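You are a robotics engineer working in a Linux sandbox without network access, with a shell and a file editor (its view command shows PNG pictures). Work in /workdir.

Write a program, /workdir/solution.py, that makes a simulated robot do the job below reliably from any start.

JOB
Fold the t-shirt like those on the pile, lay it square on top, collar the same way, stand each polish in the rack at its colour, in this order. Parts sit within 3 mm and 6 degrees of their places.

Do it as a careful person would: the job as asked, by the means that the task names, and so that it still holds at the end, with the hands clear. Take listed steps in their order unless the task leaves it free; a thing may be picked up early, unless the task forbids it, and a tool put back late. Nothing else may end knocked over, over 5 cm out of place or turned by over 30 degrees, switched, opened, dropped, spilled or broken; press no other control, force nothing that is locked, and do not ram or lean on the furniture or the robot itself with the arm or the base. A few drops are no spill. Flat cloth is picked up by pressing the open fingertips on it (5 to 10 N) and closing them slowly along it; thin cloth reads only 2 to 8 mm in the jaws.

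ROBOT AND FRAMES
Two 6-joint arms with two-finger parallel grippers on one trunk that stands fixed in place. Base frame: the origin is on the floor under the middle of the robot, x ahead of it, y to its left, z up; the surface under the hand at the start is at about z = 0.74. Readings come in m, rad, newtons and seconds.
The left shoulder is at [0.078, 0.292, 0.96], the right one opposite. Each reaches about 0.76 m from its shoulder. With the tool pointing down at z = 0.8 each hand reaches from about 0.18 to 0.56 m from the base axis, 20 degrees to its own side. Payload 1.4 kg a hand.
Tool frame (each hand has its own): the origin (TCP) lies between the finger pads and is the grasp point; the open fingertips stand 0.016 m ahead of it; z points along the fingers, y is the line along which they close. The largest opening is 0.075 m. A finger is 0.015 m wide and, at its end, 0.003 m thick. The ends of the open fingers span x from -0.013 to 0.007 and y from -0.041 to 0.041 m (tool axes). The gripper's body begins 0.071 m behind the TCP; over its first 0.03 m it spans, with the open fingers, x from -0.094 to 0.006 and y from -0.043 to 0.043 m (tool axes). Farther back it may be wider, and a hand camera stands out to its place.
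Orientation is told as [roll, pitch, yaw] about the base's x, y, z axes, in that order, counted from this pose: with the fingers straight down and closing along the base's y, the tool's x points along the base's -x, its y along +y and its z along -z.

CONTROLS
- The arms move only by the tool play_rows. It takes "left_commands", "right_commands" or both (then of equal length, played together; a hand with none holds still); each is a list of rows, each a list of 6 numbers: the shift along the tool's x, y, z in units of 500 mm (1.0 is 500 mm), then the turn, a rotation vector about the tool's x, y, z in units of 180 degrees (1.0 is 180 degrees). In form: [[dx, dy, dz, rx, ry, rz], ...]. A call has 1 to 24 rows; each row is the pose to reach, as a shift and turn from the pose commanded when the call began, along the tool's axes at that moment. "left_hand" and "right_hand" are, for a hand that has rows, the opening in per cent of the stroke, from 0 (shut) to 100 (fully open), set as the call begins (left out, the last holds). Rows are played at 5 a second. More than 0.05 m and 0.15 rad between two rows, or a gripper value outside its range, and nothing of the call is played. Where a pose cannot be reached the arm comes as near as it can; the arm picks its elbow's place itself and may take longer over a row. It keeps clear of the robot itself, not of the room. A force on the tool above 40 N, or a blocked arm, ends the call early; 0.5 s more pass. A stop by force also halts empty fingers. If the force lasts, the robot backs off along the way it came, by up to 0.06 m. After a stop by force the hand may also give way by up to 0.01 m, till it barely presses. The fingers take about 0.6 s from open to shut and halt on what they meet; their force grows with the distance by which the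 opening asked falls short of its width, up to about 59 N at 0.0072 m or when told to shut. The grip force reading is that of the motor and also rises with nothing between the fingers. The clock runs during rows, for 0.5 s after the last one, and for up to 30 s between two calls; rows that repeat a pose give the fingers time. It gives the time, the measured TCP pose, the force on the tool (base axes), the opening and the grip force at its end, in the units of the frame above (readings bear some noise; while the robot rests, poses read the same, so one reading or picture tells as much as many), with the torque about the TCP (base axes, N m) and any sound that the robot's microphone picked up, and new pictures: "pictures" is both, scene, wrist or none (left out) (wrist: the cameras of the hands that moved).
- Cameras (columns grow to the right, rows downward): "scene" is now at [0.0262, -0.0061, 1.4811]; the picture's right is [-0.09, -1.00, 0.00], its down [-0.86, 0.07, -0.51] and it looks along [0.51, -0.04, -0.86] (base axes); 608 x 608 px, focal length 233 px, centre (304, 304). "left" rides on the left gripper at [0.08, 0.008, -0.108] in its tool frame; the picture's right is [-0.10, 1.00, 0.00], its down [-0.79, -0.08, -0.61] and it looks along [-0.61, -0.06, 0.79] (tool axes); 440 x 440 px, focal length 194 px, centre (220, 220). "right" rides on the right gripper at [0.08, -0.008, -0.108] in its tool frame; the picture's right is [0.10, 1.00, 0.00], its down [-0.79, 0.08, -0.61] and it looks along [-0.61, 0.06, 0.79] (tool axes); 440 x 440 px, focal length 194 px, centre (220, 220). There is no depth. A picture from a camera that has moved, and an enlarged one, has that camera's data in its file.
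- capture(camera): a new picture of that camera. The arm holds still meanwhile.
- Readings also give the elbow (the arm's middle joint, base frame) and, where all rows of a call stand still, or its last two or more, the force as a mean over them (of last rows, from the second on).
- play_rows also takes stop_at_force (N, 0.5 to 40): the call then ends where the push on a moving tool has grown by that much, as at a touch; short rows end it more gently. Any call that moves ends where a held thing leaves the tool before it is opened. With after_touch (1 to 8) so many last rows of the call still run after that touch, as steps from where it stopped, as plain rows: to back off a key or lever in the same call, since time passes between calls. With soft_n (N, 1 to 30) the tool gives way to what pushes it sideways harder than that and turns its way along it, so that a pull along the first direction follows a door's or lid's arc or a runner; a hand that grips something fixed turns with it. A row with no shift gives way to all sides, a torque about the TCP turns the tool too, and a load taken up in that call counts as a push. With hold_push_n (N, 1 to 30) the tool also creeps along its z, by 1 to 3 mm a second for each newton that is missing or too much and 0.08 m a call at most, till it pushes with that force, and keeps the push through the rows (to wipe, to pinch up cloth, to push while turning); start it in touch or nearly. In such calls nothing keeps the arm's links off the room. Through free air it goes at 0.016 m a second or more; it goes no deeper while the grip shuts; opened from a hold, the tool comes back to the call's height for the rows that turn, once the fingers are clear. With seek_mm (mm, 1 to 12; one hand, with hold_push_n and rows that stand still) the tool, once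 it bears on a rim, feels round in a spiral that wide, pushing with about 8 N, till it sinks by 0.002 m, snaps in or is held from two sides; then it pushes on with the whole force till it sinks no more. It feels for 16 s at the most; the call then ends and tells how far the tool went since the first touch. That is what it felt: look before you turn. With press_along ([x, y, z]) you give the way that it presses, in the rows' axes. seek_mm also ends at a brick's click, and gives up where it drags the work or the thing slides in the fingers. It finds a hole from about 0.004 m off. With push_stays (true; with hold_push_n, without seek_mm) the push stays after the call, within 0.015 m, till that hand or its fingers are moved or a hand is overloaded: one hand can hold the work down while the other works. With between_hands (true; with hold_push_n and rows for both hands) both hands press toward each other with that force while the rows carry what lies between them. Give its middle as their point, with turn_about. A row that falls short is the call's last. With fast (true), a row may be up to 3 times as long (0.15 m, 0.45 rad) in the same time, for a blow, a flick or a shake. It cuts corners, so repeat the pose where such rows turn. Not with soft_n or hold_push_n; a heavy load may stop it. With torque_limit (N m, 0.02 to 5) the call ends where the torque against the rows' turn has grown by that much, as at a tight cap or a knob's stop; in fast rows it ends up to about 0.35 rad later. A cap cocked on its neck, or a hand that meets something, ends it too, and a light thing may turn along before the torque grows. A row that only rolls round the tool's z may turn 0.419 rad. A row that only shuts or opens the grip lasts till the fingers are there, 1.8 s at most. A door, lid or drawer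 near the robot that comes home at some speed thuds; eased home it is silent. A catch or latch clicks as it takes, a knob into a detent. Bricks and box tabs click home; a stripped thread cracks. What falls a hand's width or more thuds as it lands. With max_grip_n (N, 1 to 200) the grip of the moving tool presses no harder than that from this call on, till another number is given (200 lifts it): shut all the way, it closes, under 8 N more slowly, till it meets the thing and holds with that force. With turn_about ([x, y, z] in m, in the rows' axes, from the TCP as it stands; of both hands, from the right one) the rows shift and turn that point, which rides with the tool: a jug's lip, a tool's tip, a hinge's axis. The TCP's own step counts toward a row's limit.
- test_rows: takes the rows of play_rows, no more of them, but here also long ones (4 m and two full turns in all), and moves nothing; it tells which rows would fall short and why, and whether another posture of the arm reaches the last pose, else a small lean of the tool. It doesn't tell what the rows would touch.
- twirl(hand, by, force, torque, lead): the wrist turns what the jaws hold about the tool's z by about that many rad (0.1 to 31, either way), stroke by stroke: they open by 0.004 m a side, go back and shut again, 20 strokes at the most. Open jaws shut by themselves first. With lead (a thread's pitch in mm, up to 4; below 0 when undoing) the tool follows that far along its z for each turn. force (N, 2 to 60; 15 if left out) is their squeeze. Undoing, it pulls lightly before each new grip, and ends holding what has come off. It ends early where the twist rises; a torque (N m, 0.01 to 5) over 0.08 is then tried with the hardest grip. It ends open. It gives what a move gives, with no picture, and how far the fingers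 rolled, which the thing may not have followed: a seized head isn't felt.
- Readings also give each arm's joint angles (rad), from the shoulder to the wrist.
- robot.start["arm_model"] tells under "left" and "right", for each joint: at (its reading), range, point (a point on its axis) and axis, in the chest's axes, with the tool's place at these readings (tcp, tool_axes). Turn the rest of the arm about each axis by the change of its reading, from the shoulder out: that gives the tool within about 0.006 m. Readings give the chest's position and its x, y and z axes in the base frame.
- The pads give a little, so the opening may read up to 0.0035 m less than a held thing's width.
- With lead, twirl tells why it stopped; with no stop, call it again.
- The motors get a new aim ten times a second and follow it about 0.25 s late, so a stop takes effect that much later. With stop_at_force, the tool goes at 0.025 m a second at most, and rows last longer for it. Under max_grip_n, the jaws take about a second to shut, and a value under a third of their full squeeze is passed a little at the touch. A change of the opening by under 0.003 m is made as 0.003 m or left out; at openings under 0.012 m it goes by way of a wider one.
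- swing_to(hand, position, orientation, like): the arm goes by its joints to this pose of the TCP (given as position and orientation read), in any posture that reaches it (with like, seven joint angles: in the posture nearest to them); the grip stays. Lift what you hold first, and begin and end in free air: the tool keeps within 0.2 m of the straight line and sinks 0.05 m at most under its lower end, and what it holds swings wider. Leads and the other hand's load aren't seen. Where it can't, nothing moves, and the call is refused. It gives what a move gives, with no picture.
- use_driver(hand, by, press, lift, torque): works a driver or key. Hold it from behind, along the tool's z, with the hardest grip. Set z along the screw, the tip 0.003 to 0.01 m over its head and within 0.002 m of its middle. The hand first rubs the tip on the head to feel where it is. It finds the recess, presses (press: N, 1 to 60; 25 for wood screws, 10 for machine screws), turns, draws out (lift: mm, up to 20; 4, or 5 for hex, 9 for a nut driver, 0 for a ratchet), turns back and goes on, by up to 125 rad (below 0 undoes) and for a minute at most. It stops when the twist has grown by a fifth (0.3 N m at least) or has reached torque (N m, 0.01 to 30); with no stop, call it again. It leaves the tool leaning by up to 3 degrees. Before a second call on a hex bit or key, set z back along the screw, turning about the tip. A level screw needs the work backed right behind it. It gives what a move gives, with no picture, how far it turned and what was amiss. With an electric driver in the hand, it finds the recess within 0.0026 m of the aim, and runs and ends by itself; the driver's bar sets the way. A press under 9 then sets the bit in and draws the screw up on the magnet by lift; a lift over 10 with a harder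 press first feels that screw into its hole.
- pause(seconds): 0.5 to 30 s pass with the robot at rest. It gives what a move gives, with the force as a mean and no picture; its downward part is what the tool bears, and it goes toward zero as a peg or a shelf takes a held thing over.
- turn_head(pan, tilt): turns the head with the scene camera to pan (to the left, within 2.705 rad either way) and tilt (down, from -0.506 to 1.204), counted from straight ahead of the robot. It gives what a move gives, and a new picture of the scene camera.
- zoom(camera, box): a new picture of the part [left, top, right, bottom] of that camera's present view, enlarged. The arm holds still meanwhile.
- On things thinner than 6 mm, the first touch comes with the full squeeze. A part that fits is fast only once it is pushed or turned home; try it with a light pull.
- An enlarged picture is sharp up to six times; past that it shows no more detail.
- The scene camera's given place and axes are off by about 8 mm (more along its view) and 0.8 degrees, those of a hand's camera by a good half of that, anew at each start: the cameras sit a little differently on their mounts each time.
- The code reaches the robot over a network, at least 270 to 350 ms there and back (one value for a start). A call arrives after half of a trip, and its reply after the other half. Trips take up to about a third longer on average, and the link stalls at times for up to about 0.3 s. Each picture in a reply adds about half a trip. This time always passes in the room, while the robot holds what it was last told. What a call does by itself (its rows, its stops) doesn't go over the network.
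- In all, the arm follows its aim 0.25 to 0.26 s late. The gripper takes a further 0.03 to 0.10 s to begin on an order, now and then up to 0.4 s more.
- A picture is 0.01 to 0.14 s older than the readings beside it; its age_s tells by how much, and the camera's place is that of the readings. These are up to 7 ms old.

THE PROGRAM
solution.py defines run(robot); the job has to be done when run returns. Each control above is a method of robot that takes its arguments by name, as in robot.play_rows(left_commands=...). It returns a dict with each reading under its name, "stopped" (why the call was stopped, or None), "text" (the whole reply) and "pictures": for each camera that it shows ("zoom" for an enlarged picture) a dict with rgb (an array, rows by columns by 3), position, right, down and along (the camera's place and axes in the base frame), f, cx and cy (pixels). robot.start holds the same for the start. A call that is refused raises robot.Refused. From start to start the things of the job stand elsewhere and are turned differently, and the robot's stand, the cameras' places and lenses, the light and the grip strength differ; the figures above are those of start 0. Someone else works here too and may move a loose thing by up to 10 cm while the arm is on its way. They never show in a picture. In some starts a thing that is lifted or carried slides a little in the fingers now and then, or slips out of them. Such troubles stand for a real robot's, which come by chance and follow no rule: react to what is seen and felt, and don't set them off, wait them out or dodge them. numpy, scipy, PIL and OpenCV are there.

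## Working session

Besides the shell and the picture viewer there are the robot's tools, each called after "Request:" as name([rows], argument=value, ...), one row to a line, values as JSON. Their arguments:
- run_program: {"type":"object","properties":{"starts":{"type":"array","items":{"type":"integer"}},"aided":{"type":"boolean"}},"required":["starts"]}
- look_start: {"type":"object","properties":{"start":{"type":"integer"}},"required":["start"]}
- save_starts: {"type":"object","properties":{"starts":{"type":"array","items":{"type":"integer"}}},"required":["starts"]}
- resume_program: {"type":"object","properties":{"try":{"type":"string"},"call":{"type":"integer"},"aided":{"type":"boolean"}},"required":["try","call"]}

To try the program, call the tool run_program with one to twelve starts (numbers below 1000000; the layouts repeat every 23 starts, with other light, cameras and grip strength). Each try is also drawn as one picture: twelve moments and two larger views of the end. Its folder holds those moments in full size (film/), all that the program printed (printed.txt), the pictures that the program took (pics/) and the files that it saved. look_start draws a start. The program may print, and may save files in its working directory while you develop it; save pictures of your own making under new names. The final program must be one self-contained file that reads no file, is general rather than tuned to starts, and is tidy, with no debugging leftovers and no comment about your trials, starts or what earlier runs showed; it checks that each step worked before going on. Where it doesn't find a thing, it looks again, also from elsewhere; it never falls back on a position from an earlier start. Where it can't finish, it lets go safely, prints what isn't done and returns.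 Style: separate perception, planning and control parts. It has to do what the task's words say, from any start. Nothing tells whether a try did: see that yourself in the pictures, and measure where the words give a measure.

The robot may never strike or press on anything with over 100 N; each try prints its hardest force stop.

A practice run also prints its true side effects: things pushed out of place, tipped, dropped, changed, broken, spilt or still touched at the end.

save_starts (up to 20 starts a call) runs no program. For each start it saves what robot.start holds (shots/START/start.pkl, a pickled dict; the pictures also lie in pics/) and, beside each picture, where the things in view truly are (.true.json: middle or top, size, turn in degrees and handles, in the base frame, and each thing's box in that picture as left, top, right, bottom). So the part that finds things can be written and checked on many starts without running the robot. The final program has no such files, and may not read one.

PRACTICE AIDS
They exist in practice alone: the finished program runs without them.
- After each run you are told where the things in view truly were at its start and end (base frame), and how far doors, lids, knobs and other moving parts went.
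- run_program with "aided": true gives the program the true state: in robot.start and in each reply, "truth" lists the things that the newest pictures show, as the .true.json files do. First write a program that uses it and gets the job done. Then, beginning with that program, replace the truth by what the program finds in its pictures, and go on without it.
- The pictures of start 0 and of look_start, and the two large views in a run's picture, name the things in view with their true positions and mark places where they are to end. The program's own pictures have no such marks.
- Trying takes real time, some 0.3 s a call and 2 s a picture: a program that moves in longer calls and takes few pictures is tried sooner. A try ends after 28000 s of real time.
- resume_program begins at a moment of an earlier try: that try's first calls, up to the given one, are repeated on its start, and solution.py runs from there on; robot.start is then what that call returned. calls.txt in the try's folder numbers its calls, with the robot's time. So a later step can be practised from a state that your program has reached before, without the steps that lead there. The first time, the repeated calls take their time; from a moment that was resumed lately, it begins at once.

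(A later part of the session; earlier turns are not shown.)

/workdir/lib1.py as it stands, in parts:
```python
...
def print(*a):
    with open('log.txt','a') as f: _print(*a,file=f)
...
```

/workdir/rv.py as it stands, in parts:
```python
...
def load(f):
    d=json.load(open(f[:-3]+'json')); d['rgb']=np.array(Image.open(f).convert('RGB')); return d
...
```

```bash
cd /workdir; cut -c1-230 runs/045_start5017/calls.txt | sed -n '1,6p;140,175p'; cat t58.py; cat x12.py; cat src/dbg.py; cat mk.sh
```

```text
1 4.8 s play_rows
2 6.1 s turn_head
3 8.0 s play_rows
4 8.4 s zoom
5 13.3 s play_rows
6 14.3 s play_rows
140 347.8 s play_rows
141 349.9 s play_rows
142 351.9 s play_rows
143 353.2 s play_rows
144 354.2 s play_rows
145 355.7 s play_rows
146 357.8 s play_rows
147 360.4 s play_rows
148 361.5 s play_rows
149 367.7 s play_rows
150 369.1 s play_rows
151 370.4 s play_rows
152 372.4 s play_rows
153 374.4 s play_rows
154 375.7 s play_rows
155 376.7 s play_rows
156 378.1 s play_rows
157 380.2 s play_rows
158 382.8 s play_rows
159 383.9 s play_rows
160 389.1 s play_rows
161 390.5 s play_rows
162 391.8 s play_rows
163 393.2 s play_rows
164 394.7 s play_rows
165 395.9 s play_rows
166 396.9 s play_rows
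167 398.4 s play_rows
168 400.4 s play_rows
169 402.6 s play_rows
170 403.7 s play_rows
171 405.5 s play_rows
172 406.6 s play_rows
173 411.8 s play_rows
174 413.5 s play_rows
175 413.9 s zoom
import sys,glob,os,numpy as np,importlib,cv2
from PIL import Image
from t30 import U
from rv import load
from scipy.spatial.transform import Rotation
S=importlib.import_module('sol039')
r=U(open('runs/040_start3041/record.pkl','rb')).load()
l=r['looks'][0]; p=S.Picture(l[1],l[2]).corrected(l[3]); sh=S.Shirt(p,S.find_garment(p,(0.5,-0.14),(0.36,0.4),S.CLOTH_TOP)); flat=p
half=S.Frame((0.502,-0.063),74.35)
ims=[]
for hand,f in (('left','163_left'),('right','164_right')):
    recs=[x for x in r['record'] if hand in (x[3].get('pictures') or {})]
    rep=recs[0][3]; d0=rep['pictures'][hand]; col=S.table_colour(d0)
    R=Rotation.from_euler('xyz',rep[hand+'_orientation']).as_matrix()@S.TOOL_DOWN; t=np.array(rep[hand+'_position'])+S.TIP*R[:,2]
    p0=S.Picture(d0); M=R.T@p0.axes.T; m=R.T@(p0.position-t)
    p=S.Picture(load(f'runs/042_start3041/pics/{f}.png'),col); R=p.axes.T@np.linalg.inv(M); u,_,v=np.linalg.svd(R); R=u@v; t=p.position-R@m
    arm=S.Arm(hand,r['record'][-1][2][hand]); p=p.corrected(arm.camera_error((t,R),p.position)); tips=arm.true((t,R))[0]
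    print(hand,'tips',half.to_local(tips).round(4),tips[2].round(4))
    for z in (0.745,0.748,0.752):
        fr,like=S.find_print(p,sh.pattern,half.point(-0.039,0.03),z,half.angle+np.arange(-12,13,6))
        print(z,half.to_local(fr.origin).round(4),round(S.wrap(fr.angle-half.angle),1),round(like,3),'grip',fr.to_local(tips).round(4))
    g=half.to_base(np.stack(np.mgrid[0.2:-0.2:600j,0.25:-0.15:600j],-1))
    ims.append(np.clip(np.nan_to_num(p.colours(S.at_height(g,0.748)))*[230,200,160],0,255).astype(np.uint8))
print('neck',half.to_local(np.array([0.514,0.048])))
Image.fromarray(np.hstack(ims)).save('m.png')
_run = run
def run(robot):
    LIMIT[0] = 1000
    try: _run(robot)
    except BaseException: log(traceback.format_exc()); print(traceback.format_exc()[-300:])
    dump()


# ---------------------------------------------------------------- debugging wrapper (never in the final file)
import pickle, sys, traceback, time
np.set_printoptions(precision=4, suppress=True, linewidth=200)
def log(*a):
    with open('log.txt', 'a') as f: print(*a, file=f)
Frame.__repr__ = lambda s: f'F({s.origin[0]:.4f},{s.origin[1]:.4f},{s.angle:.1f})'
RECORD = []; LIMIT = [1e9]
_play = Arms.play
def play(s, poses, opening=None, **o):
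    if s.reply['clock'] > LIMIT[0]: raise KeyboardInterrupt
    done = _play(s, poses, opening, **o); r = s.reply
    f = sys._getframe(1)
    while f.f_code.co_name in ('follow', 'travel', 'stay', 'press', 'park', 'look', 'settle'): f = f.f_back
    tag = f'{f.f_code.co_name}:{f.f_lineno}'
    for h in poses:
        p, R = s.reading(h); cp, cR = poses[h][-1]
        log(f"{r['clock']:6.1f} {tag} {h[0]}{len(poses[h])} p", np.round(s.pose(h)[0], 3), 'err', np.round(1000 * (p - cp)).astype(int), 'rot', np.round(np.degrees(turn_between(cR, R))).astype(int),
            'F', np.round(r[h + '_ft_force']).astype(int), 'gap', round(1000 * r[h + '_finger_gap'], 1), round(r[h + '_finger_force']), r['stopped'] or '')
    std = ('clock', 'left_', 'right_', 'chest', 'head pan', 'left joints allow', 'right joints allow', 'truth', 'pictures', 'stops so far')
    extra = [l for l in r['text'].split('\n') if not l.startswith(std)]
    if extra: log('    TEXT', extra)
    if o.get('pictures'):
        for t in r.get('truth', []):
            if t['name'].startswith('folded') and f.f_code.co_name not in ('take', 'sight', 'stand'): log('   truth', t['centre'], t['yaw'] + 90)
        if f.f_code.co_name in ('view_pile', 'pat', 'edges'): log('   rel', rel(r.get('truth', [])))
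    RECORD.append((tag, {h: poses[h][-1] for h in poses}, {h: s.models[h].error for h in HANDS}, {k: v for k, v in r.items() if k not in ('text',)}))
    return done
Arms.play = play
LOOKS = []
_look = Head.look
def look(s, *a):
    z = s.robot.zoom
    class R:
        def zoom(self, **k):
            r = z(**k); self.r = r; return r
    real, s.robot = s.robot, R()
    try: p = _look(s, *a)
    finally: rr, s.robot = s.robot, real
    LOOKS.append((sys._getframe(1).f_code.co_name, rr.r['pictures']['zoom'], s.colour, s.error, rr.r.get('truth', []), rr.r.get('clock')))
    for t in rr.r.get('truth', []):
        if t['name'].startswith('folded'): log('   truth', t['centre'], t['yaw'] + 90)
    return p
Head.look = look
SHOTS = []
def plain(p): return dict(rgb=np.clip(p.rgb * 150, 0, 255).round().astype(np.uint8), position=p.position, right=p.axes[0], down=p.axes[1], along=p.axes[2], f=p.focal, cx=p.centre[0] + 0.5, cy=p.centre[1] + 0.5)
def keep(tag, job, picture, **more):
    SHOTS.append(dict(tag=tag, picture=plain(picture), hand=job.arms.pose('left'), clock=job.arms.reply['clock'], **{k: plain(v) if isinstance(v, Picture) else v for k, v in more.items()}))
def calibrate_left(arms, f):
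    target = Target(f.find_shirt(), f.shirt); hand = 'left'; shots = []
    for place, heading, tilt, towards in CALIBRATION_VIEWS[hand]:
        arms.travel({hand: arms.models[hand].nearest(place, attitude(heading, tilt * unit(towards)))})
        arms.stay([hand], pictures="wrist"); shots.append((arms.reading(hand), arms.reply["pictures"][hand]))
    colour = table_colour(shots[0][1])
    arms.models[hand], agreement = calibrated(hand, [(reading, Picture(data, colour)) for reading, data in shots], target); arms.colours[hand] = colour
def dump(**more):
    pickle.dump(dict(shots=SHOTS, record=RECORD, looks=LOOKS, **more), open('record.pkl', 'wb'))
def snap(picture, name, frame, z, reach):
    g = frame.to_base(np.stack(np.mgrid[reach:-reach:400j, reach:-reach:400j], -1))
    im = np.clip(np.nan_to_num(picture.colours(at_height(g, z))) * [230, 200, 160], 0, 255).astype(np.uint8).copy()
    for a in (-1, 1):
        for b in (-1, 1): cv2.circle(im, (int(200 - b * 0.1075 / reach * 200), int(200 - a * 0.122 / reach * 200)), 2, (255, 0, 0), -1)
    cv2.imwrite(name + '.png', im[..., ::-1])
def variant(robot, starts):
    for i, s in enumerate(starts):
        if abs(robot.start['left_position'][0] - KEYS[s][0]) + abs(robot.start['left_position'][1] - KEYS[s][1]) < 0.002: return i
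    return 0
def test(arms, way):
    r = arms.robot.test_rows(**{h + '_commands': arms.rows(h, way[h]) for h in way})
    return [l for l in r['text'].split('\n') if not l.startswith(('clock', 'left_', 'right_', 'chest', 'head pan', 'truth', 'pictures'))]
def rel(tr):
    sl = sorted([t for t in tr if t['name'].startswith('folded')], key=lambda t: t['centre'][2]); sh = [t for t in tr if t['name'] == 'green t-shirt']
    if not sl or not sh or sh[0]['centre'][2] < 0.76: return ''
    top = Frame(sl[-1]['centre'], sl[-1]['yaw'] + 90); sh = sh[0]
    f = lambda p: np.round(1000 * np.r_[top.to_local(p), p[2] - 0.782]).astype(int).tolist()
    return dict(c=f(sh['centre']), corners=sorted(f(p) for p in sh['corners']), neck=f(sh['neck']) if 'neck' in sh else None, top=round(1000 * (sh['top_z'] - 0.782)), open=sh['lies_open'])
def pat(f, fold):
    f.arms.stay(['right'], pictures='wrist')
    poses = fold.over_pile(0.075, 0.02)
    f.arms.follow(by_hand([fold.over_pile(0.075, h) for h in (0.11, 0.07)]), opening=0.04)
    f.arms.follow({h: [p] + [f.arms.models[h].pressing(p, -3 * UP)] * 3 for h, p in poses.items()}, 0.015)
    f.arms.follow(by_hand([fold.over_pile(0.075, h) for h in (0.03, 0.05, 0.08, 0.12)]), 0.025)
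def edges(f):
    for i, (a, l) in enumerate(((0.11, 0.1), (-0.125, -0.105))):
        picture = f.view_pile(f.pile.point(a, l)); keep('edge', f, picture, pile=f.pile.row, truth=f.arms.reply.get('truth')); snap(picture, f'e_edge{i}', f.pile, 0.79, 0.2)
#!/bin/bash
cd /workdir; (cat src/[a-e]_*.py; python3 keys.py; cat src/dbg.py "$@") > solution.py; python3 -m py_compile solution.py; date
```

```bash
cd /workdir; cat src/b_polish.py; cat src/c_polish.py; cat t30.py
```

```text
RACK_TOP, RACK_SIZE, CORNERS = TABLE + 0.02, np.array([0.15, 0.11]), [(1, 1), (-1, 1), (-1, -1), (1, -1)]
HOLES = np.array([(0.05, 0.032), (0.0, 0.032), (-0.05, 0.032), (0.025, -0.0202), (-0.025, -0.0202)])
DOTS, HOLE_RADIUS, HOLE_DEPTH, DOT_RADIUS = HOLES - (0.0, 0.0225), 0.0126, 0.01, 0.006
BOTTLE_HEIGHT, BOTTLE_RADIUS, CAP_RADIUS, LABEL = 0.052, 0.012, 0.0075, (0.0118, 0.0212)
BOTTLE_SPREAD = np.array([0.003, 0.003, 0.003, 0.025, 0.025, 0.0])
POLISH_AREA = Frame((0.48, 0.25), 0), 0.34, 0.33


def hue(colours):
    return normalised(np.nan_to_num(colours, nan=1.0) + np.float32(0.05))


def peaks(scores, apart, least):
    """The cells of a map that are the highest within so many cells, the highest first."""
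    cells = np.argwhere((scores == ndimage.maximum_filter(scores, 2 * apart + 1)) & (scores > least))
    return [tuple(cell) for cell in sorted(cells, key=lambda cell: -scores[tuple(cell)])]


def spot_kernel(spots, radius, angle, step):
    """A filter that takes the mean over round spots on the rack, turned by angle."""
    reach = int(0.09 / step)
    kernel = np.zeros((2 * reach + 1,) * 2, np.float32)
    for row, column in np.rint(Frame((0, 0), angle).to_base(spots) / step).astype(int) + reach:
        cv2.circle(kernel, (int(column), int(row)), round(radius / step), 1, -1)
    return kernel / kernel.sum()


def search_rack(picture, area, last):
    """The frame that covers no bare table and in which holes and dots stand out from the wood in the rack's
    pattern, and how well they do. As bottles hide the pattern, the frame where the rack was last seen is favoured."""
    step = 0.002
    places = grid(*area, step)
    colours = np.nan_to_num(picture.colours(at_height(places, RACK_TOP)), nan=1.0)
    wood = cv2.medianBlur(np.clip(128 * colours, 0, 255).astype(np.uint8), 25) / np.float32(128)
    painted = np.minimum(length(hue(colours) - hue(wood)) / 0.12, 1)
    unlike = np.maximum(painted, np.clip(3 - 3 * length(colours) / (length(wood) + 0.01), 0, 1))
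    table = np.float32(length(hue(colours) - hue(np.ones(3))) < 0.03)
    bare = np.r_[HOLES + (0.025, 0), HOLES - (0.025, 0), DOTS + (0.013, 0), DOTS - (0.013, 0)]
    border, _ = outline_points((RACK_SIZE / 2 - 0.006) * CORNERS, 0.005, 0.0)
    found = []
    for angle in range(0, 360, 4):
        dots, holes, between, edge = (spot_kernel(spots, radius, angle, step) for spots, radius in
                                      ((DOTS, 0.003), (HOLES, 0.009), (bare, 0.002), (border, 0.002)))
        scores = (cv2.filter2D(painted, -1, 0.5 * dots) + cv2.filter2D(unlike, -1, 0.5 * holes - between)
                  - cv2.filter2D(table, -1, edge))
        if last and abs(wrap(angle - last.angle)) < 10:
            scores += 0.2 * (length(places - last.origin) < 0.012)
        cell = np.unravel_index(scores.argmax(), scores.shape)
        found.append((Frame(places[cell], angle + area[0].angle), scores[cell]))
    return max(found, key=lambda pair: pair[1])


def rings(middles, radius, angles):
    """Points on level circles, with the tangent at each."""
    points = np.reshape(middles, (-1, 1, 3)) + at_height(radius * unit(angles), 0.0)
    return points.reshape(-1, 3), np.tile(at_height(unit(angles + 90), 0.0), (len(points), 1))


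def joined(parts):
    return tuple(np.concatenate(column) for column in zip(*parts))


def rack_outline(sides=False):
    """Points and tangents on the rims of the holes and dots, and if asked on the edges of the rack's top."""
    points, normals = outline_points(RACK_SIZE / 2 * CORNERS, 0.007, 0.01)
    return joined([rings(at_height(HOLES, 0.0), HOLE_RADIUS, np.arange(0, 360, 12)),
                   rings(at_height(DOTS, 0.0007), DOT_RADIUS, np.arange(0, 360, 15))]
                  + [(at_height(points, 0.0), np.cross(UP, at_height(normals, 0.0)))] * sides)


def bottle_outline(viewpoint):
    """The edges of a bottle's foot, label and cap, and its sides, as seen from a point in its own axes."""
    facing, label = bearing(viewpoint), BOTTLE_RADIUS + 0.0003
    edges = (0.0004, BOTTLE_RADIUS - 0.0007, 21), (LABEL[0], label, 11), (LABEL[1], label, 11), (0.03, CAP_RADIUS, 11)
    parts = [rings(height * UP, radius, facing + np.linspace(-65, 65, count)) for height, radius, count in edges]
    parts.append(rings(BOTTLE_HEIGHT * UP, CAP_RADIUS - 0.001, facing + np.linspace(135, 225, 7)))
    for radius, heights in ((BOTTLE_RADIUS, (0.003, 0.009)), (label, (0.013, 0.02)), (CAP_RADIUS, (0.032, 0.0355))):
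        graze = np.degrees(np.arccos(radius / length(viewpoint[:2])))
        sides, _ = rings(np.outer(np.linspace(*heights, 7), UP), radius, facing + np.array([-graze, graze]))
        parts.append((sides, np.tile(UP, (len(sides), 1))))
    return joined(parts)


def edge_planes(picture, points, tangents, reach):
    """Looks for the edge within reach of each point of an outline.

    Gives which points have one, and the normals of the planes through the camera that touch those edges."""
    rays = points - picture.position
    across = normalised(np.cross(tangents, rays))
    pixel = length(rays).mean() / picture.focal
    blur, offsets = max(pixel, reach / 6), np.linspace(-1.5 * reach, 1.5 * reach, 61)
    lines = rays[:, None] + offsets[:, None] * across[:, None]
    colours = np.mean([picture.colours(picture.position + lines + along * tangents[:, None])
                       for along in np.linspace(-0.0006, 0.0006, 5)], 0)
    sigma = blur / (offsets[1] - offsets[0])
    slopes = ndimage.gaussian_filter1d(hue(colours) * 2 + np.sqrt(colours), sigma, axis=1, order=1, mode="nearest")
    steps = np.nan_to_num(2.5 * sigma * length(slopes))
    summit = (steps >= ndimage.maximum_filter1d(steps, 5, axis=1)) & (abs(offsets) <= reach) & (steps > 0.025)
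    best = (summit * np.sqrt(steps) * np.exp(-0.5 * (offsets / reach) ** 2)).argmax(1)
    rows = np.nonzero(summit.any(1))[0]
    return rows, normalised(np.cross(tangents[rows], lines[rows, best[rows]]))


def fit_outline(picture, pose, outline, spread, reaches):
    """Moves a thing till its outline lies on edges in the picture; spread tells how far it is likely to be off.

    Gives its pose and the share of the outline that was found."""
    def moved(shares):
        return pose[0] + shares[:3] * spread[:3], turned(pose[1], shares[3:] * spread[3:])

    (points, tangents), shares = outline, np.zeros(6)
    for reach in reaches:
        place, axes = moved(shares)
        rows, planes = edge_planes(picture, place + points @ axes.T, tangents @ axes.T, reach)

        def misses(shares):
            place, axes = moved(shares)
            return ((place + points[rows] @ axes.T - picture.position) * planes).sum(1) / (0.2 * reach)

        def residuals(shares):
            off = misses(shares)
            return np.r_[off / np.sqrt(1 + off ** 2 / 2), shares]

        shares = optimize.least_squares(residuals, shares, max_nfev=12).x
    return moved(shares), np.sum(abs(misses(shares)) < 2) / len(points)


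def flat_pose(frame, z):
    return at_height(frame.origin, z), turned(np.eye(3), np.radians(frame.angle) * UP)


def rim_of(rack, hole):
    """The middle of a hole's rim, given the rack's pose."""
    return rack[0] + rack[1] @ np.r_[HOLES[hole], 0.0]


class Rack:
    """The rack's frame, and how much of its outline was seen there."""

    def __init__(self, picture, last=None):
        frame, self.likeness = search_rack(picture, POLISH_AREA, last)
        (place, axes), _ = fit_outline(picture, flat_pose(frame, RACK_TOP), rack_outline(),
                                       np.array([0.01, 0.01, 0, 0, 0, 0.1]), (0.005, 0.003, 0.002))
        self.frame = Frame(place, bearing(axes[:, 0]))
        self.seats = at_height(self.frame.to_base(HOLES), RACK_TOP - HOLE_DEPTH)
        self.colours = picture.colours(at_height(self.frame.to_base(DOTS), RACK_TOP)[None])[0]

    def covers(self, place, margin=0.0):
        return (abs(self.frame.to_local(place)) < RACK_SIZE / 2 + margin).all(-1)


def find_bottles(picture):
    """The bottles, told by their white caps and the bare table beside them: place, colour and score of each."""
    places = grid(*POLISH_AREA, 0.002)
    away = unit(bearing(places - picture.position[:2]))

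    def seen(beyond, aside, height):
        return picture.colours(at_height(places + beyond * away + aside * away[..., ::-1] * (-1, 1), TABLE + height))

    def white(*where):
        colours = np.nan_to_num(seen(*where))
        return np.clip(6 * (colours[..., 2] - colours[..., 0]), 0, 1) * (colours[..., 0] > 0.7)

    def unlike_table(*where):
        return np.minimum(length(np.nan_to_num(seen(*where), nan=1.0) - 1) / 0.4, 1)

    cap = np.mean([white(0, aside, height) for aside in (-0.0045, 0.0045) for height in (0.036, 0.045, 0.053)], 0)
    round_cap = np.mean([white(0, -0.0115, 0.048), white(0, 0.0115, 0.048), white(0.008, 0, 0.056)], 0)
    body = np.mean([unlike_table(0, aside, height) for aside in (-0.009, 0.009) for height in (0.004, 0.024)], 0)
    beside = np.nan_to_num([seen(*(0.026 * unit(angle)), 0) for angle in range(60, 301, 30)])
    bare = np.mean((greenness(beside) < 0.1) & (beside[..., 2] < beside[..., 0] + 0.08) & (beside[..., 0] > 0.35), 0)
    scores = ndimage.gaussian_filter(cap - 0.7 * round_cap + 0.5 * (body - 1) - 2 * np.maximum(0, 0.3 - bare), 1)
    shoulder = np.median([seen(-0.011, aside, 0.0255) for aside in (-0.004, 0, 0.004)], 0)
    return [(at_height(places[cell], TABLE), shoulder[cell], scores[cell]) for cell in peaks(scores, 10, 0.55)]


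def in_sight(picture, points, balls):
    """Which points are in the picture and not hidden by balls, given as rows of middle and radius."""
    pixels = picture.pixels(points)
    rays, middles = normalised(points - picture.position), balls[:, :3] - picture.position
    nearer = rays @ middles.T < length(points - picture.position)[:, None]
    hidden = nearer & (length(np.cross(rays[:, None], middles)) < balls[:, 3])
    return ((pixels > 8) & (pixels < picture.rgb.shape[0] - 8)).all(1) & ~hidden.any(1)


def shifted_onto_edges(picture, pose, outline, shifts):
    """A thing's pose after the one of some shifts that brings most of its outline onto edges in the picture."""
    points, tangents = pose[0] + outline[0] @ pose[1].T, outline[1] @ pose[1].T
    shades = hue(picture.rgb) * 2 + np.sqrt(picture.rgb)
    along = normalised(picture.pixels(points + 0.001 * tangents) - picture.pixels(points))
    pixels = picture.pixels(points + shifts[:, None]).astype(np.float32)
    right, down = (cv2.remap(ndimage.gaussian_filter(shades, (1.2, 1.2, 0), order), pixels, None, cv2.INTER_LINEAR)
                   for order in ((0, 1, 0), (1, 0, 0)))
    strengths = np.minimum(length(right * along[:, 1:] - down * along[:, :1]), 0.03)
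    return pose[0] + shifts[strengths.sum(1).argmax()], pose[1]


def shifts_within(reaches, step):
    counts = [round(reach / step) for reach in reaches]
    return step * np.stack(np.meshgrid(*(np.arange(-count, count + 1) for count in counts)), -1).reshape(-1, 3)


def fit_bottle(picture, pose, reaches):
    """A bottle's pose within reach of a guess in x, y and z, and the share of its outline that was found."""
    outline = bottle_outline((picture.position - pose[0]) @ pose[1])
    ray = normalised(pose[0] + 0.02 * UP - picture.position)
    shifts = shifts_within(reaches, 0.001)
    if reaches[2]:
        shifts = shifts[abs(shifts @ ray) < 0.0006]
    return fit_outline(picture, shifted_onto_edges(picture, pose, outline, shifts), outline, BOTTLE_SPREAD,
                       (0.002, 0.0012, 0.0006))


def refit_bottle(close_up, pose):
    outline = bottle_outline((close_up.position - pose[0]) @ pose[1])
    return fit_outline(close_up, pose, outline, BOTTLE_SPREAD, (0.003, 0.0015, 0.0006))


def fit_rack(picture, pose, balls, rise):
    """The rack's pose near a guess whose height may be off by rise, and the share that was found of what
    balls leave in sight of it."""
    def outline(pose):
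        points, tangents = rack_outline(sides=True)
        seen = in_sight(picture, pose[0] + points @ pose[1].T, balls)
        return points[seen], tangents[seen]

    if len(outline(pose)[0]) < 30:
        return pose, 0.0
    pose = shifted_onto_edges(picture, pose, outline(pose), shifts_within((0.016, 0.016, rise), 0.0015))
    spread = np.array([0.003, 0.003, rise / 2, 0.02, 0.02, 0.02])
    return fit_outline(picture, pose, outline(pose), spread, (0.003, 0.002, 0.0012))


def hiding(hand, feet):
    """Balls that cover the fingers and the bottles with these feet."""
    return np.array([np.r_[backed(hand, back)[0], 0.016 + 0.4 * back] for back in (0.01, 0.03, 0.06)]
                    + [np.r_[foot + height * UP, radius] for foot in feet
                       for height, radius in ((0.011, 0.0155), (0.022, 0.0145), (0.035, 0.011), (0.047, 0.012))])


def bottles_by_colour(picture, rack, colours):
    """Where the foot of each bottle that is seen stands, by the number of its hole."""
    found = find_bottles(picture)[:len(colours) + 2]
    if not found:
        return {}
    unlike = length(hue(colours)[:, None] - hue(np.array([bottle[1] for bottle in found])))
    feet = {}
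    for hole, index in zip(*optimize.linear_sum_assignment(unlike - 0.5 * np.array([bottle[2] for bottle in found]))):
        if unlike[hole, index] < 0.2:
            cap = picture.pixels(found[index][0] + 0.044 * UP)
            seated, on_top = (at_height(picture.on_level(cap, z + 0.044), z) for z in (RACK_TOP - HOLE_DEPTH, RACK_TOP))
            feet[hole] = (seated if length(rack.seats - seated).min() < 0.007
                          else on_top if rack.covers(on_top) else found[index][0])
    return feet



class Reacher:
    """Plans how the left hand holds a bottle by its cap: leaning enough to reach, and clear of other things."""
    OPENING, RELEASE, GRIP_HEIGHT, PAD, CARRY = 0.04, 0.025, 0.045, np.array([-0.001, 0.0, -0.01]), 0.075
    LEANS, TURNS, SPAN = np.arange(14, 59, 2.0), np.arange(-100, 101, 10.0), 0.503
    SIDING = Frame((0.4, 0.35), 0), 0.09, 0.1
    CAMERA = np.array([(x, 0.0, -0.11) for x in (0.0, 0.02, 0.04)]
                      + [LENS + (0.79 * up + 0.61 * back, 0.008 + y, 0.61 * up - 0.79 * back)
                         for up in (-0.022, 0, 0.022) for y in (-0.022, 0, 0.022) for back in (-0.002, 0.026)])

    def __init__(self, arm, rack):
        self.arm, self.rack = arm, rack

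    @classmethod
    def pose(cls, base, heading, lean):
        """The hand's pose on a bottle that stands at base."""
        axes = attitude(heading, np.asarray(lean)[..., None] * unit(heading))
        return base + cls.GRIP_HEIGHT * UP - axes @ cls.PAD, axes

    def clearance(self, place, axes, opening, bottles):
        """How far the hand keeps from the table, the rack and the bottles that stand at these places."""
        fingers = [(x, side * min(opening / 2 + 0.003 + 0.34 * back, 0.043), -back)
                   for back in np.arange(0, 0.12, 0.015)
                   for x in (0.007, -0.001 - 0.3 * back, -0.009 - 0.65 * back) for side in (-1, 1)]
        points = place[..., None, :] + np.r_[fingers, self.CAMERA] @ np.swapaxes(axes, -1, -2)
        outside = (abs(self.rack.frame.to_local(points)) - RACK_SIZE / 2).max(-1)
        room = 0.008 + np.minimum(points[..., 2] - TABLE, np.maximum(outside, points[..., 2] - RACK_TOP))
        for bottle in bottles:
            radius = np.where(points[..., 2] > TABLE + 0.04, CAP_RADIUS, BOTTLE_RADIUS)
            room = np.minimum(room, np.maximum(length(points[..., :2] - bottle[:2]) - radius,
                                               points[..., 2] - TABLE - BOTTLE_HEIGHT))
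        return room.min(-1)

    def headings(self, base, opening, others):
        """For each lean the best heading of the hand at a bottle's place, and what it costs."""
        leans, turns = np.meshgrid(self.LEANS, self.TURNS, indexing="ij")
        headings = self.arm.bearing(base) + turns
        place, axes = self.pose(base, headings, leans)
        room = self.clearance(place, axes, opening, others)
        if self.rack.covers(base):
            scooping = self.pose(base + 0.007 * UP, headings, leans + Load.TILT)
            room = np.minimum(room, self.clearance(*scooping, opening, others))
        costs = 0.002 * abs(turns) + 60 * np.maximum(0, 0.018 - room)
        usable = room > 0.007
        for height, span in ((0, self.SPAN), (0.035, self.SPAN), (self.CARRY, self.SPAN + 0.006)):
            usable &= self.arm.reaches(place + height * UP, axes, span)
        costs[~usable] = np.inf
        return headings[np.arange(len(leans)), costs.argmin(1)], costs.min(1)

    def move(self, source, goal, others):
        """The cheapest way to take a bottle from source to goal, or None."""
        picks, pick_costs = self.headings(source, self.OPENING, others)
        puts, put_costs = self.headings(goal, self.RELEASE, others)
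        costs = pick_costs + put_costs + 0.012 * self.LEANS
        best = costs.argmin()
        return Move(costs[best], self.LEANS[best], picks[best], puts[best], goal) if costs[best] < np.inf else None

    def free_spot(self, source, others):
        """A place on the table that is clear of the shirt, the rack and the other bottles."""
        spots = grid(*self.SIDING, 0.01).reshape(-1, 2)
        room = np.min([length(spots - foot[:2]) for foot in others] + [0.4 * length(spots - self.rack.frame.origin)], 0)
        return at_height(spots[np.argmax(np.minimum(room, 0.1) - 0.02 * length(spots - source[:2]))], TABLE)


Move = collections.namedtuple("Move", "cost lean pick put goal")


class Load:
    """How a bottle sits in the hand: its foot and axes, in the tool's axes."""
    TILT, SHORT = 7, 0.004

    def __init__(self, hand, bottle):
        self.foot, self.axes = (bottle[0] - hand[0]) @ hand[1], hand[1].T @ bottle[1]

    def bottle(self, hand):
        return hand[0] + hand[1] @ self.foot, hand[1] @ self.axes

    def hand(self, foot, axes):
        """The pose with these axes in which the bottle's foot is at a place."""
        return foot - axes @ self.foot, axes

    def upright(self, axes):
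        """The tool's axes, turned if the bottle is clearly aslant in them."""
        tilt = np.cross(axes @ self.axes[:, 2], UP)
        return turned(axes, tilt * (1 - 0.02 / length(tilt))) if length(tilt) > 0.035 else axes

    def scoop(self, arm, rim, axes, direction):
        """Poses that work the bottle into a hole. From above it, the tilted foot dips in with its low edge
        and is drawn against the hole's wall, which centres it: gently, then harder. Last it is righted."""
        def step(short, tilt, swerve, pull, push):
            way = at_height(unit(direction + swerve), 0.0)
            foot = rim - short * self.SHORT * way
            pose = self.hand(foot, turned(axes, np.radians(tilt * self.TILT) * np.cross(UP, way)))
            return arm.pressing(pose, pull * way - push * UP, foot)

        def draw(first, last):
            return [step(max(0, 1 - pull), 1, 35 * np.sin(2 * np.pi * t), pull, 0.9)
                    for t, pull in zip(np.linspace(1 / 7, 1, 7), np.linspace(first, last, 7))]

        dip = [step(1, 1, 0, 0, push) for push in (0, 0.5, 0.9)]
        righting = [step(0, 1 - t, 0, 0.8 * (1 - t), 1 + 1.5 * t) for t in (0.25, 0.5, 0.75, 1, 1)]
        return Scoop(raised(dip[0], 0.007), dip + draw(0.2, 0.9), draw(1.1, 1.8), righting)


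Scoop = collections.namedtuple("Scoop", "above gentle harder righting")
import pickle,sys,numpy as np,json,glob
np.set_printoptions(suppress=True,linewidth=200)
class U(pickle.Unpickler):
    def find_class(s,m,n):
        try: return super().find_class(m,n)
        except Exception: return type(n,(),{'__init__':lambda s,*a:None,'__new__':lambda c,*a:object.__new__(c)})
def rel(tr):
    sl=sorted([t for t in tr if t['name'].startswith('folded')],key=lambda t:t['centre'][2]); sh=[t for t in tr if t['name']=='green t-shirt']
    if not sl or not sh: return 'n/a'
    top=sl[-1]; sh=sh[0]; a=np.radians(top['yaw']+90); R=np.array([[np.cos(a),np.sin(a)],[-np.sin(a),np.cos(a)]])
    f=lambda p:np.round(1000*np.r_[R@(np.array(p[:2])-top['centre'][:2]),p[2]-0.782]).astype(int).tolist()
    return dict(c=f(sh['centre']),corners=[f(p) for p in sh['corners']],neck=f(sh['neck']),top=round(1000*(sh['top_z']-0.782)),open=sh['lies_open'])
if __name__=='__main__':
  for s in [1,4,5,7,11,12,15]:
    r=U(open(f'runs/023_start{s}/record.pkl','rb')).load()
    L=r['looks']
    for name,pic,col,err,tr,*c in L:
        if name in('return_pile',) or (name=='fold_onto_pile' and pic is [l for l in L if l[0]=='fold_onto_pile'][-1][1]):
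            print(s,name[:4],rel(tr))
  for s in range(6):
    for f in glob.glob(f'shots/{s}/pics/*scene*.true.json'):
        t=json.load(open(f)); t=t if isinstance(t,list) else t.get('things',t)
        print(s,[(x['centre'],x.get('yaw')) for x in t if x['name'].startswith('folded')])
```

```bash
cd /workdir; for d in runs/04[0-4]_*; do [ -f $d/record.pkl ] && echo $d $(grep -m1 'CAL left' $d/log.txt | cut -c1-140) $(grep -m1 PRESSED $d/log.txt); done | sed 's/array//g' | cut -c1-220; ls runs | cut -c1-3 | uniq -c | tail -16
```

```text
runs/040_start3039 CAL left 0.759233926128591 [ 0.3 -0.2 -0.1 -1.1 -0.5 -0.9] [-10. 4. -6. 21. -2. -2. 0. 0. -4. 0.] PRESSED {'left': ([ 1., 1., -1.]), 'right': ([-1., -2., -5.])}
runs/040_start3041 CAL left 0.7364722417427969 [ 0.2 0.3 0.3 2.6 -2.4 -4. ] [12. 14. -5. 22. -1. 6. -0. -3. -4. -3.] PRESSED {'left': ([-1., -0., -6.]), 'right': ([ 2., -1., -3.])}
runs/043_start4014 CAL left 0.82930200414651 [ 0.2 -0. -0.1 -1.8 0.3 1.1] [-13. -1. 1. 21. 1. -1. -6. -2. -2. 1.] PRESSED {'left': ([ 1., -0., 0.]), 'right': ([-0., -2., -3.])}
runs/043_start4015 CAL left 0.7307142857142858 [-0.2 -0.1 -0.2 -0.1 -1.3 -1.4] [ 1. 10. 0. 21. 3. -3. -5. 1. -1. 1.] PRESSED {'left': ([3., 0., 1.]), 'right': ([ 1., -2., -1.])}
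runs/043_start4016 CAL left 0.8422190201729106 [-0.6 -0.4 -0.1 1.2 0.5 -0.1] [ 8. 5. -6. 19. -0. 2. -1. -1. -1. -1.] PRESSED {'left': ([ 0., 1., -3.]), 'right': ([ 1., -2., 4.])}
runs/043_start4017 CAL left 0.7684659090909091 [ 0.4 0.3 0.3 2.4 -2.5 1.1] [11. 9. -5. 21. 4. 3. -2. -2. -1. -1.] PRESSED {'left': ([-1., -0., -7.]), 'right': ([ 2., -2., -2.])}
runs/043_start4018 CAL left 0.722010662604722 [-0.1 -0.1 -0. 1.5 1.4 -4. ] [ 1. 4. 1. 20. 5. 3. -4. -3. 3. -2.] PRESSED {'left': ([ 0., -2., 1.]), 'right': ([ 2., -2., -2.])}
runs/043_start4019 CAL left 0.7988422575976846 [-0.1 0.2 0.2 2.9 -0.8 -2.3] [ 15. 8. -11. 18. -0. -3. 2. 0. 0. 1.] PRESSED {'left': ([-3., 3., -8.]), 'right': ([ 1., -1., -2.])}
runs/043_start4020 CAL left 0.7471751412429378 [ 0.3 -0. -0.1 -1.7 0.3 0.1] [-13. 3. 0. 23. 1. 1. -4. -2. -5. -0.] PRESSED {'left': ([ 0., -0., -0.]), 'right': ([ 0., -2., -1.])}
runs/043_start4021 CAL left 0.8284145504461222 [-0.3 -0.3 -0.1 0.8 -0.7 -0.8] [ 6. 7. -8. 19. -1. -2. 1. 1. -2. 0.] PRESSED {'left': ([-1., 1., -4.]), 'right': ([-1., -3., -1.])}
runs/043_start4022 CAL left 0.8306165839829908 [-0.1 -0.1 -0. 1.8 2.2 -3.5] [ 0. -1. -5. 22. -2. 3. 2. -1. -1. -2.] PRESSED {'left': ([-0., -1., -3.]), 'right': ([-2., -2., -6.])}
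runs/043_start4023 CAL left 0.7482369534555712 [-0.2 0.1 0.2 2.1 1.8 -2.2] [ 5. 2. -2. 19. -3. 2. -2. -4. -6. -1.] PRESSED {'left': ([-0., -2., -3.]), 'right': ([ 1., -1., -1.])}
runs/043_start4024 CAL left 0.7807332854061826 [ 0. 0.3 0.3 4.1 1.1 -2. ] [14. 4. -6. 20. 1. 4. -1. -5. -1. -2.] PRESSED {'left': ([-1., -2., -6.]), 'right': ([ 0., -3., -3.])}
runs/043_start4030 CAL left 0.779020979020979 [ 0.7 -0. 0.1 3.1 -2.1 -3.3] [ 7. 7. -6. 17. -1. -2. 1. -0. -1. 0.] PRESSED {'left': ([-0., -2., -3.]), 'right': ([ 0., -2., -4.])}
runs/044_start3021 CAL left 0.7317567567567568 [-0.3 -0.2 -0.1 1.7 0.6 0.3] [ 5. 7. 0. 22. 1. 2. -2. -1. -4. -1.] PRESSED {'left': ([ 2., -0., 4.]), 'right': ([-1., -2., -6.])}
runs/044_start3041 CAL left 0.7324530924252953 [ 0.2 0.2 0.3 2.7 -2.4 -4. ] [13. 14. -6. 21. -1. 6. -1. -4. -4. -3.] PRESSED {'left': ([-1., -0., -6.]), 'right': ([ 1., -1., -3.])}
runs/044_start4016 CAL left 0.8592162554426706 [-0.6 -0.5 -0.1 1.5 0.4 -0.2] [ 9. 5. -7. 19. -0. 2. 0. -1. -0. -1.] PRESSED {'left': ([ 0., 1., -2.]), 'right': ([ 1., -2., 2.])}
runs/044_start4021 CAL left 0.8184300341296928 [-0.3 -0.3 -0. 0.7 -0.7 -0.8] [ 7. 7. -7. 20. -1. -2. 1. 1. -2. 0.] PRESSED {'left': ([-0., 1., -3.]), 'right': ([-0., -2., -0.])}
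runs/044_start5000 CAL left 0.8404411764705882 [-0.7 -0.3 -0.1 -0.5 0.5 -0.7] [ 1. 6. -6. 19. 1. 2. -0. -2. -1. -1.] PRESSED {'left': ([-1., 1., -2.]), 'right': ([-0., -2., -1.])}
runs/044_start5001 CAL left 0.8681718863801894 [-0.1 0.2 0.2 0.8 -1.2 1.8] [ 9. 3. -2. 23. -2. 2. -0. -4. -4. -1.] PRESSED {'left': ([ 0., 0., -4.]), 'right': ([ 0., -1., -3.])}
runs/044_start5002 CAL left 0.8607221812822402 [ 0.2 -0. -0. 0.6 -0.7 -1. ] [-1. 5. -7. 20. 1. 0. 1. -1. -0. -0.] PRESSED {'left': ([-1., 2., -6.]), 'right': ([ 0., -1., -2.])}
runs/044_start5003 CAL left 0.8225165562913908 [-0.1 0.1 0.1 -2.1 -0.2 0.8] [-6. 4. -0. 22. 3. 3. -3. -5. -2. -1.] PRESSED {'left': ([-1., -1., -2.]), 'right': ([-1., -2., -3.])}
runs/044_start5004 CAL left 0.774800868935554 [-0.3 0.2 -0. -0.6 -0.6 -1.2] [ 1. 8. 4. 24. 0. -0. -7. -1. -8. -0.] PRESSED {'left': ([1., 0., 1.]), 'right': ([ 2., -1., -1.])}
runs/044_start5005 CAL left 0.8056872037914692 [-0.6 -0.3 -0.1 1.2 0.2 -0.1] [ 9. 7. -5. 19. 1. -2. -3. 0. -0. 1.] PRESSED {'left': ([ 1., 0., -2.]), 'right': ([ 2., -2., -1.])}
runs/044_start5006 CAL left 0.7346938775510204 [ 0.2 0.1 0.2 2.6 -2.6 0.3] [ 15. 8. -10. 20. -8. 3. 5. -3. -5. -1.] PRESSED {'left': ([-3., -1., -9.]), 'right': ([ 2., -2., -3.])}
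runs/044_start5007 CAL left 0.7849538679914834 [-0.3 -0.1 0. 1.2 1.4 -4.6] [ 2. 6. -1. 20. 1. 3. -5. -1. -6. -2.] PRESSED {'left': ([ 0., -2., -2.]), 'right': ([ 2., -1., 2.])}
     12 031
     12 032
     12 033
     12 034
     12 035
     12 036
     12 037
     12 038
     12 039
      2 040
      1 041
      1 042
     12 043
     12 044
     12 045
      1 046
```

```bash
cd /workdir; python3 - <<'E'
import glob,cv2,numpy as np,json
rows=[]
for s in (5013,5012):
    L=sorted(glob.glob(f'runs/045_start{s}/pics/*_left.png'))[1:6]
    print(L)
    rows.append(np.hstack([cv2.resize(cv2.imread(f)[150:350,60:340],None,fx=1.4,fy=1.4) for f in L[:5]]))
    d=json.load(open(L[0][:-3]+'json')); print(d)
big=[cv2.resize(cv2.imread(sorted(glob.glob(f'runs/045_start{s}/pics/*_left.png'))[2])[170:330,80:325],None,fx=4,fy=4,interpolation=cv2.INTER_CUBIC) for s in (5013,5012)]
cv2.imwrite('m.png',np.vstack(rows+[np.hstack(big)]))
E
```

```text
['runs/045_start5013/pics/007_left.png', 'runs/045_start5013/pics/009_left.png', 'runs/045_start5013/pics/012_left.png', 'runs/045_start5013/pics/014_left.png', 'runs/045_start5013/pics/017_left.png']
{'position': [0.3116, 0.1121, 1.0245], 'right': [0.7704, 0.6375, 0.0004], 'down': [0.5004, -0.6052, 0.6191], 'along': [0.395, -0.4768, -0.7853], 'f': 193.6, 'cx': 220.0, 'cy': 220.0, 'age_s': 0.031}
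['runs/045_start5012/pics/007_left.png', 'runs/045_start5012/pics/009_left.png', 'runs/045_start5012/pics/012_left.png', 'runs/045_start5012/pics/014_left.png', 'runs/045_start5012/pics/017_left.png']
{'position': [0.3083, 0.1117, 1.0253], 'right': [0.7695, 0.6386, -0.0009], 'down': [0.5027, -0.6048, 0.6178], 'along': [0.394, -0.4759, -0.7863], 'f': 193.6, 'cx': 220.0, 'cy': 220.0, 'age_s': 0.026}
```

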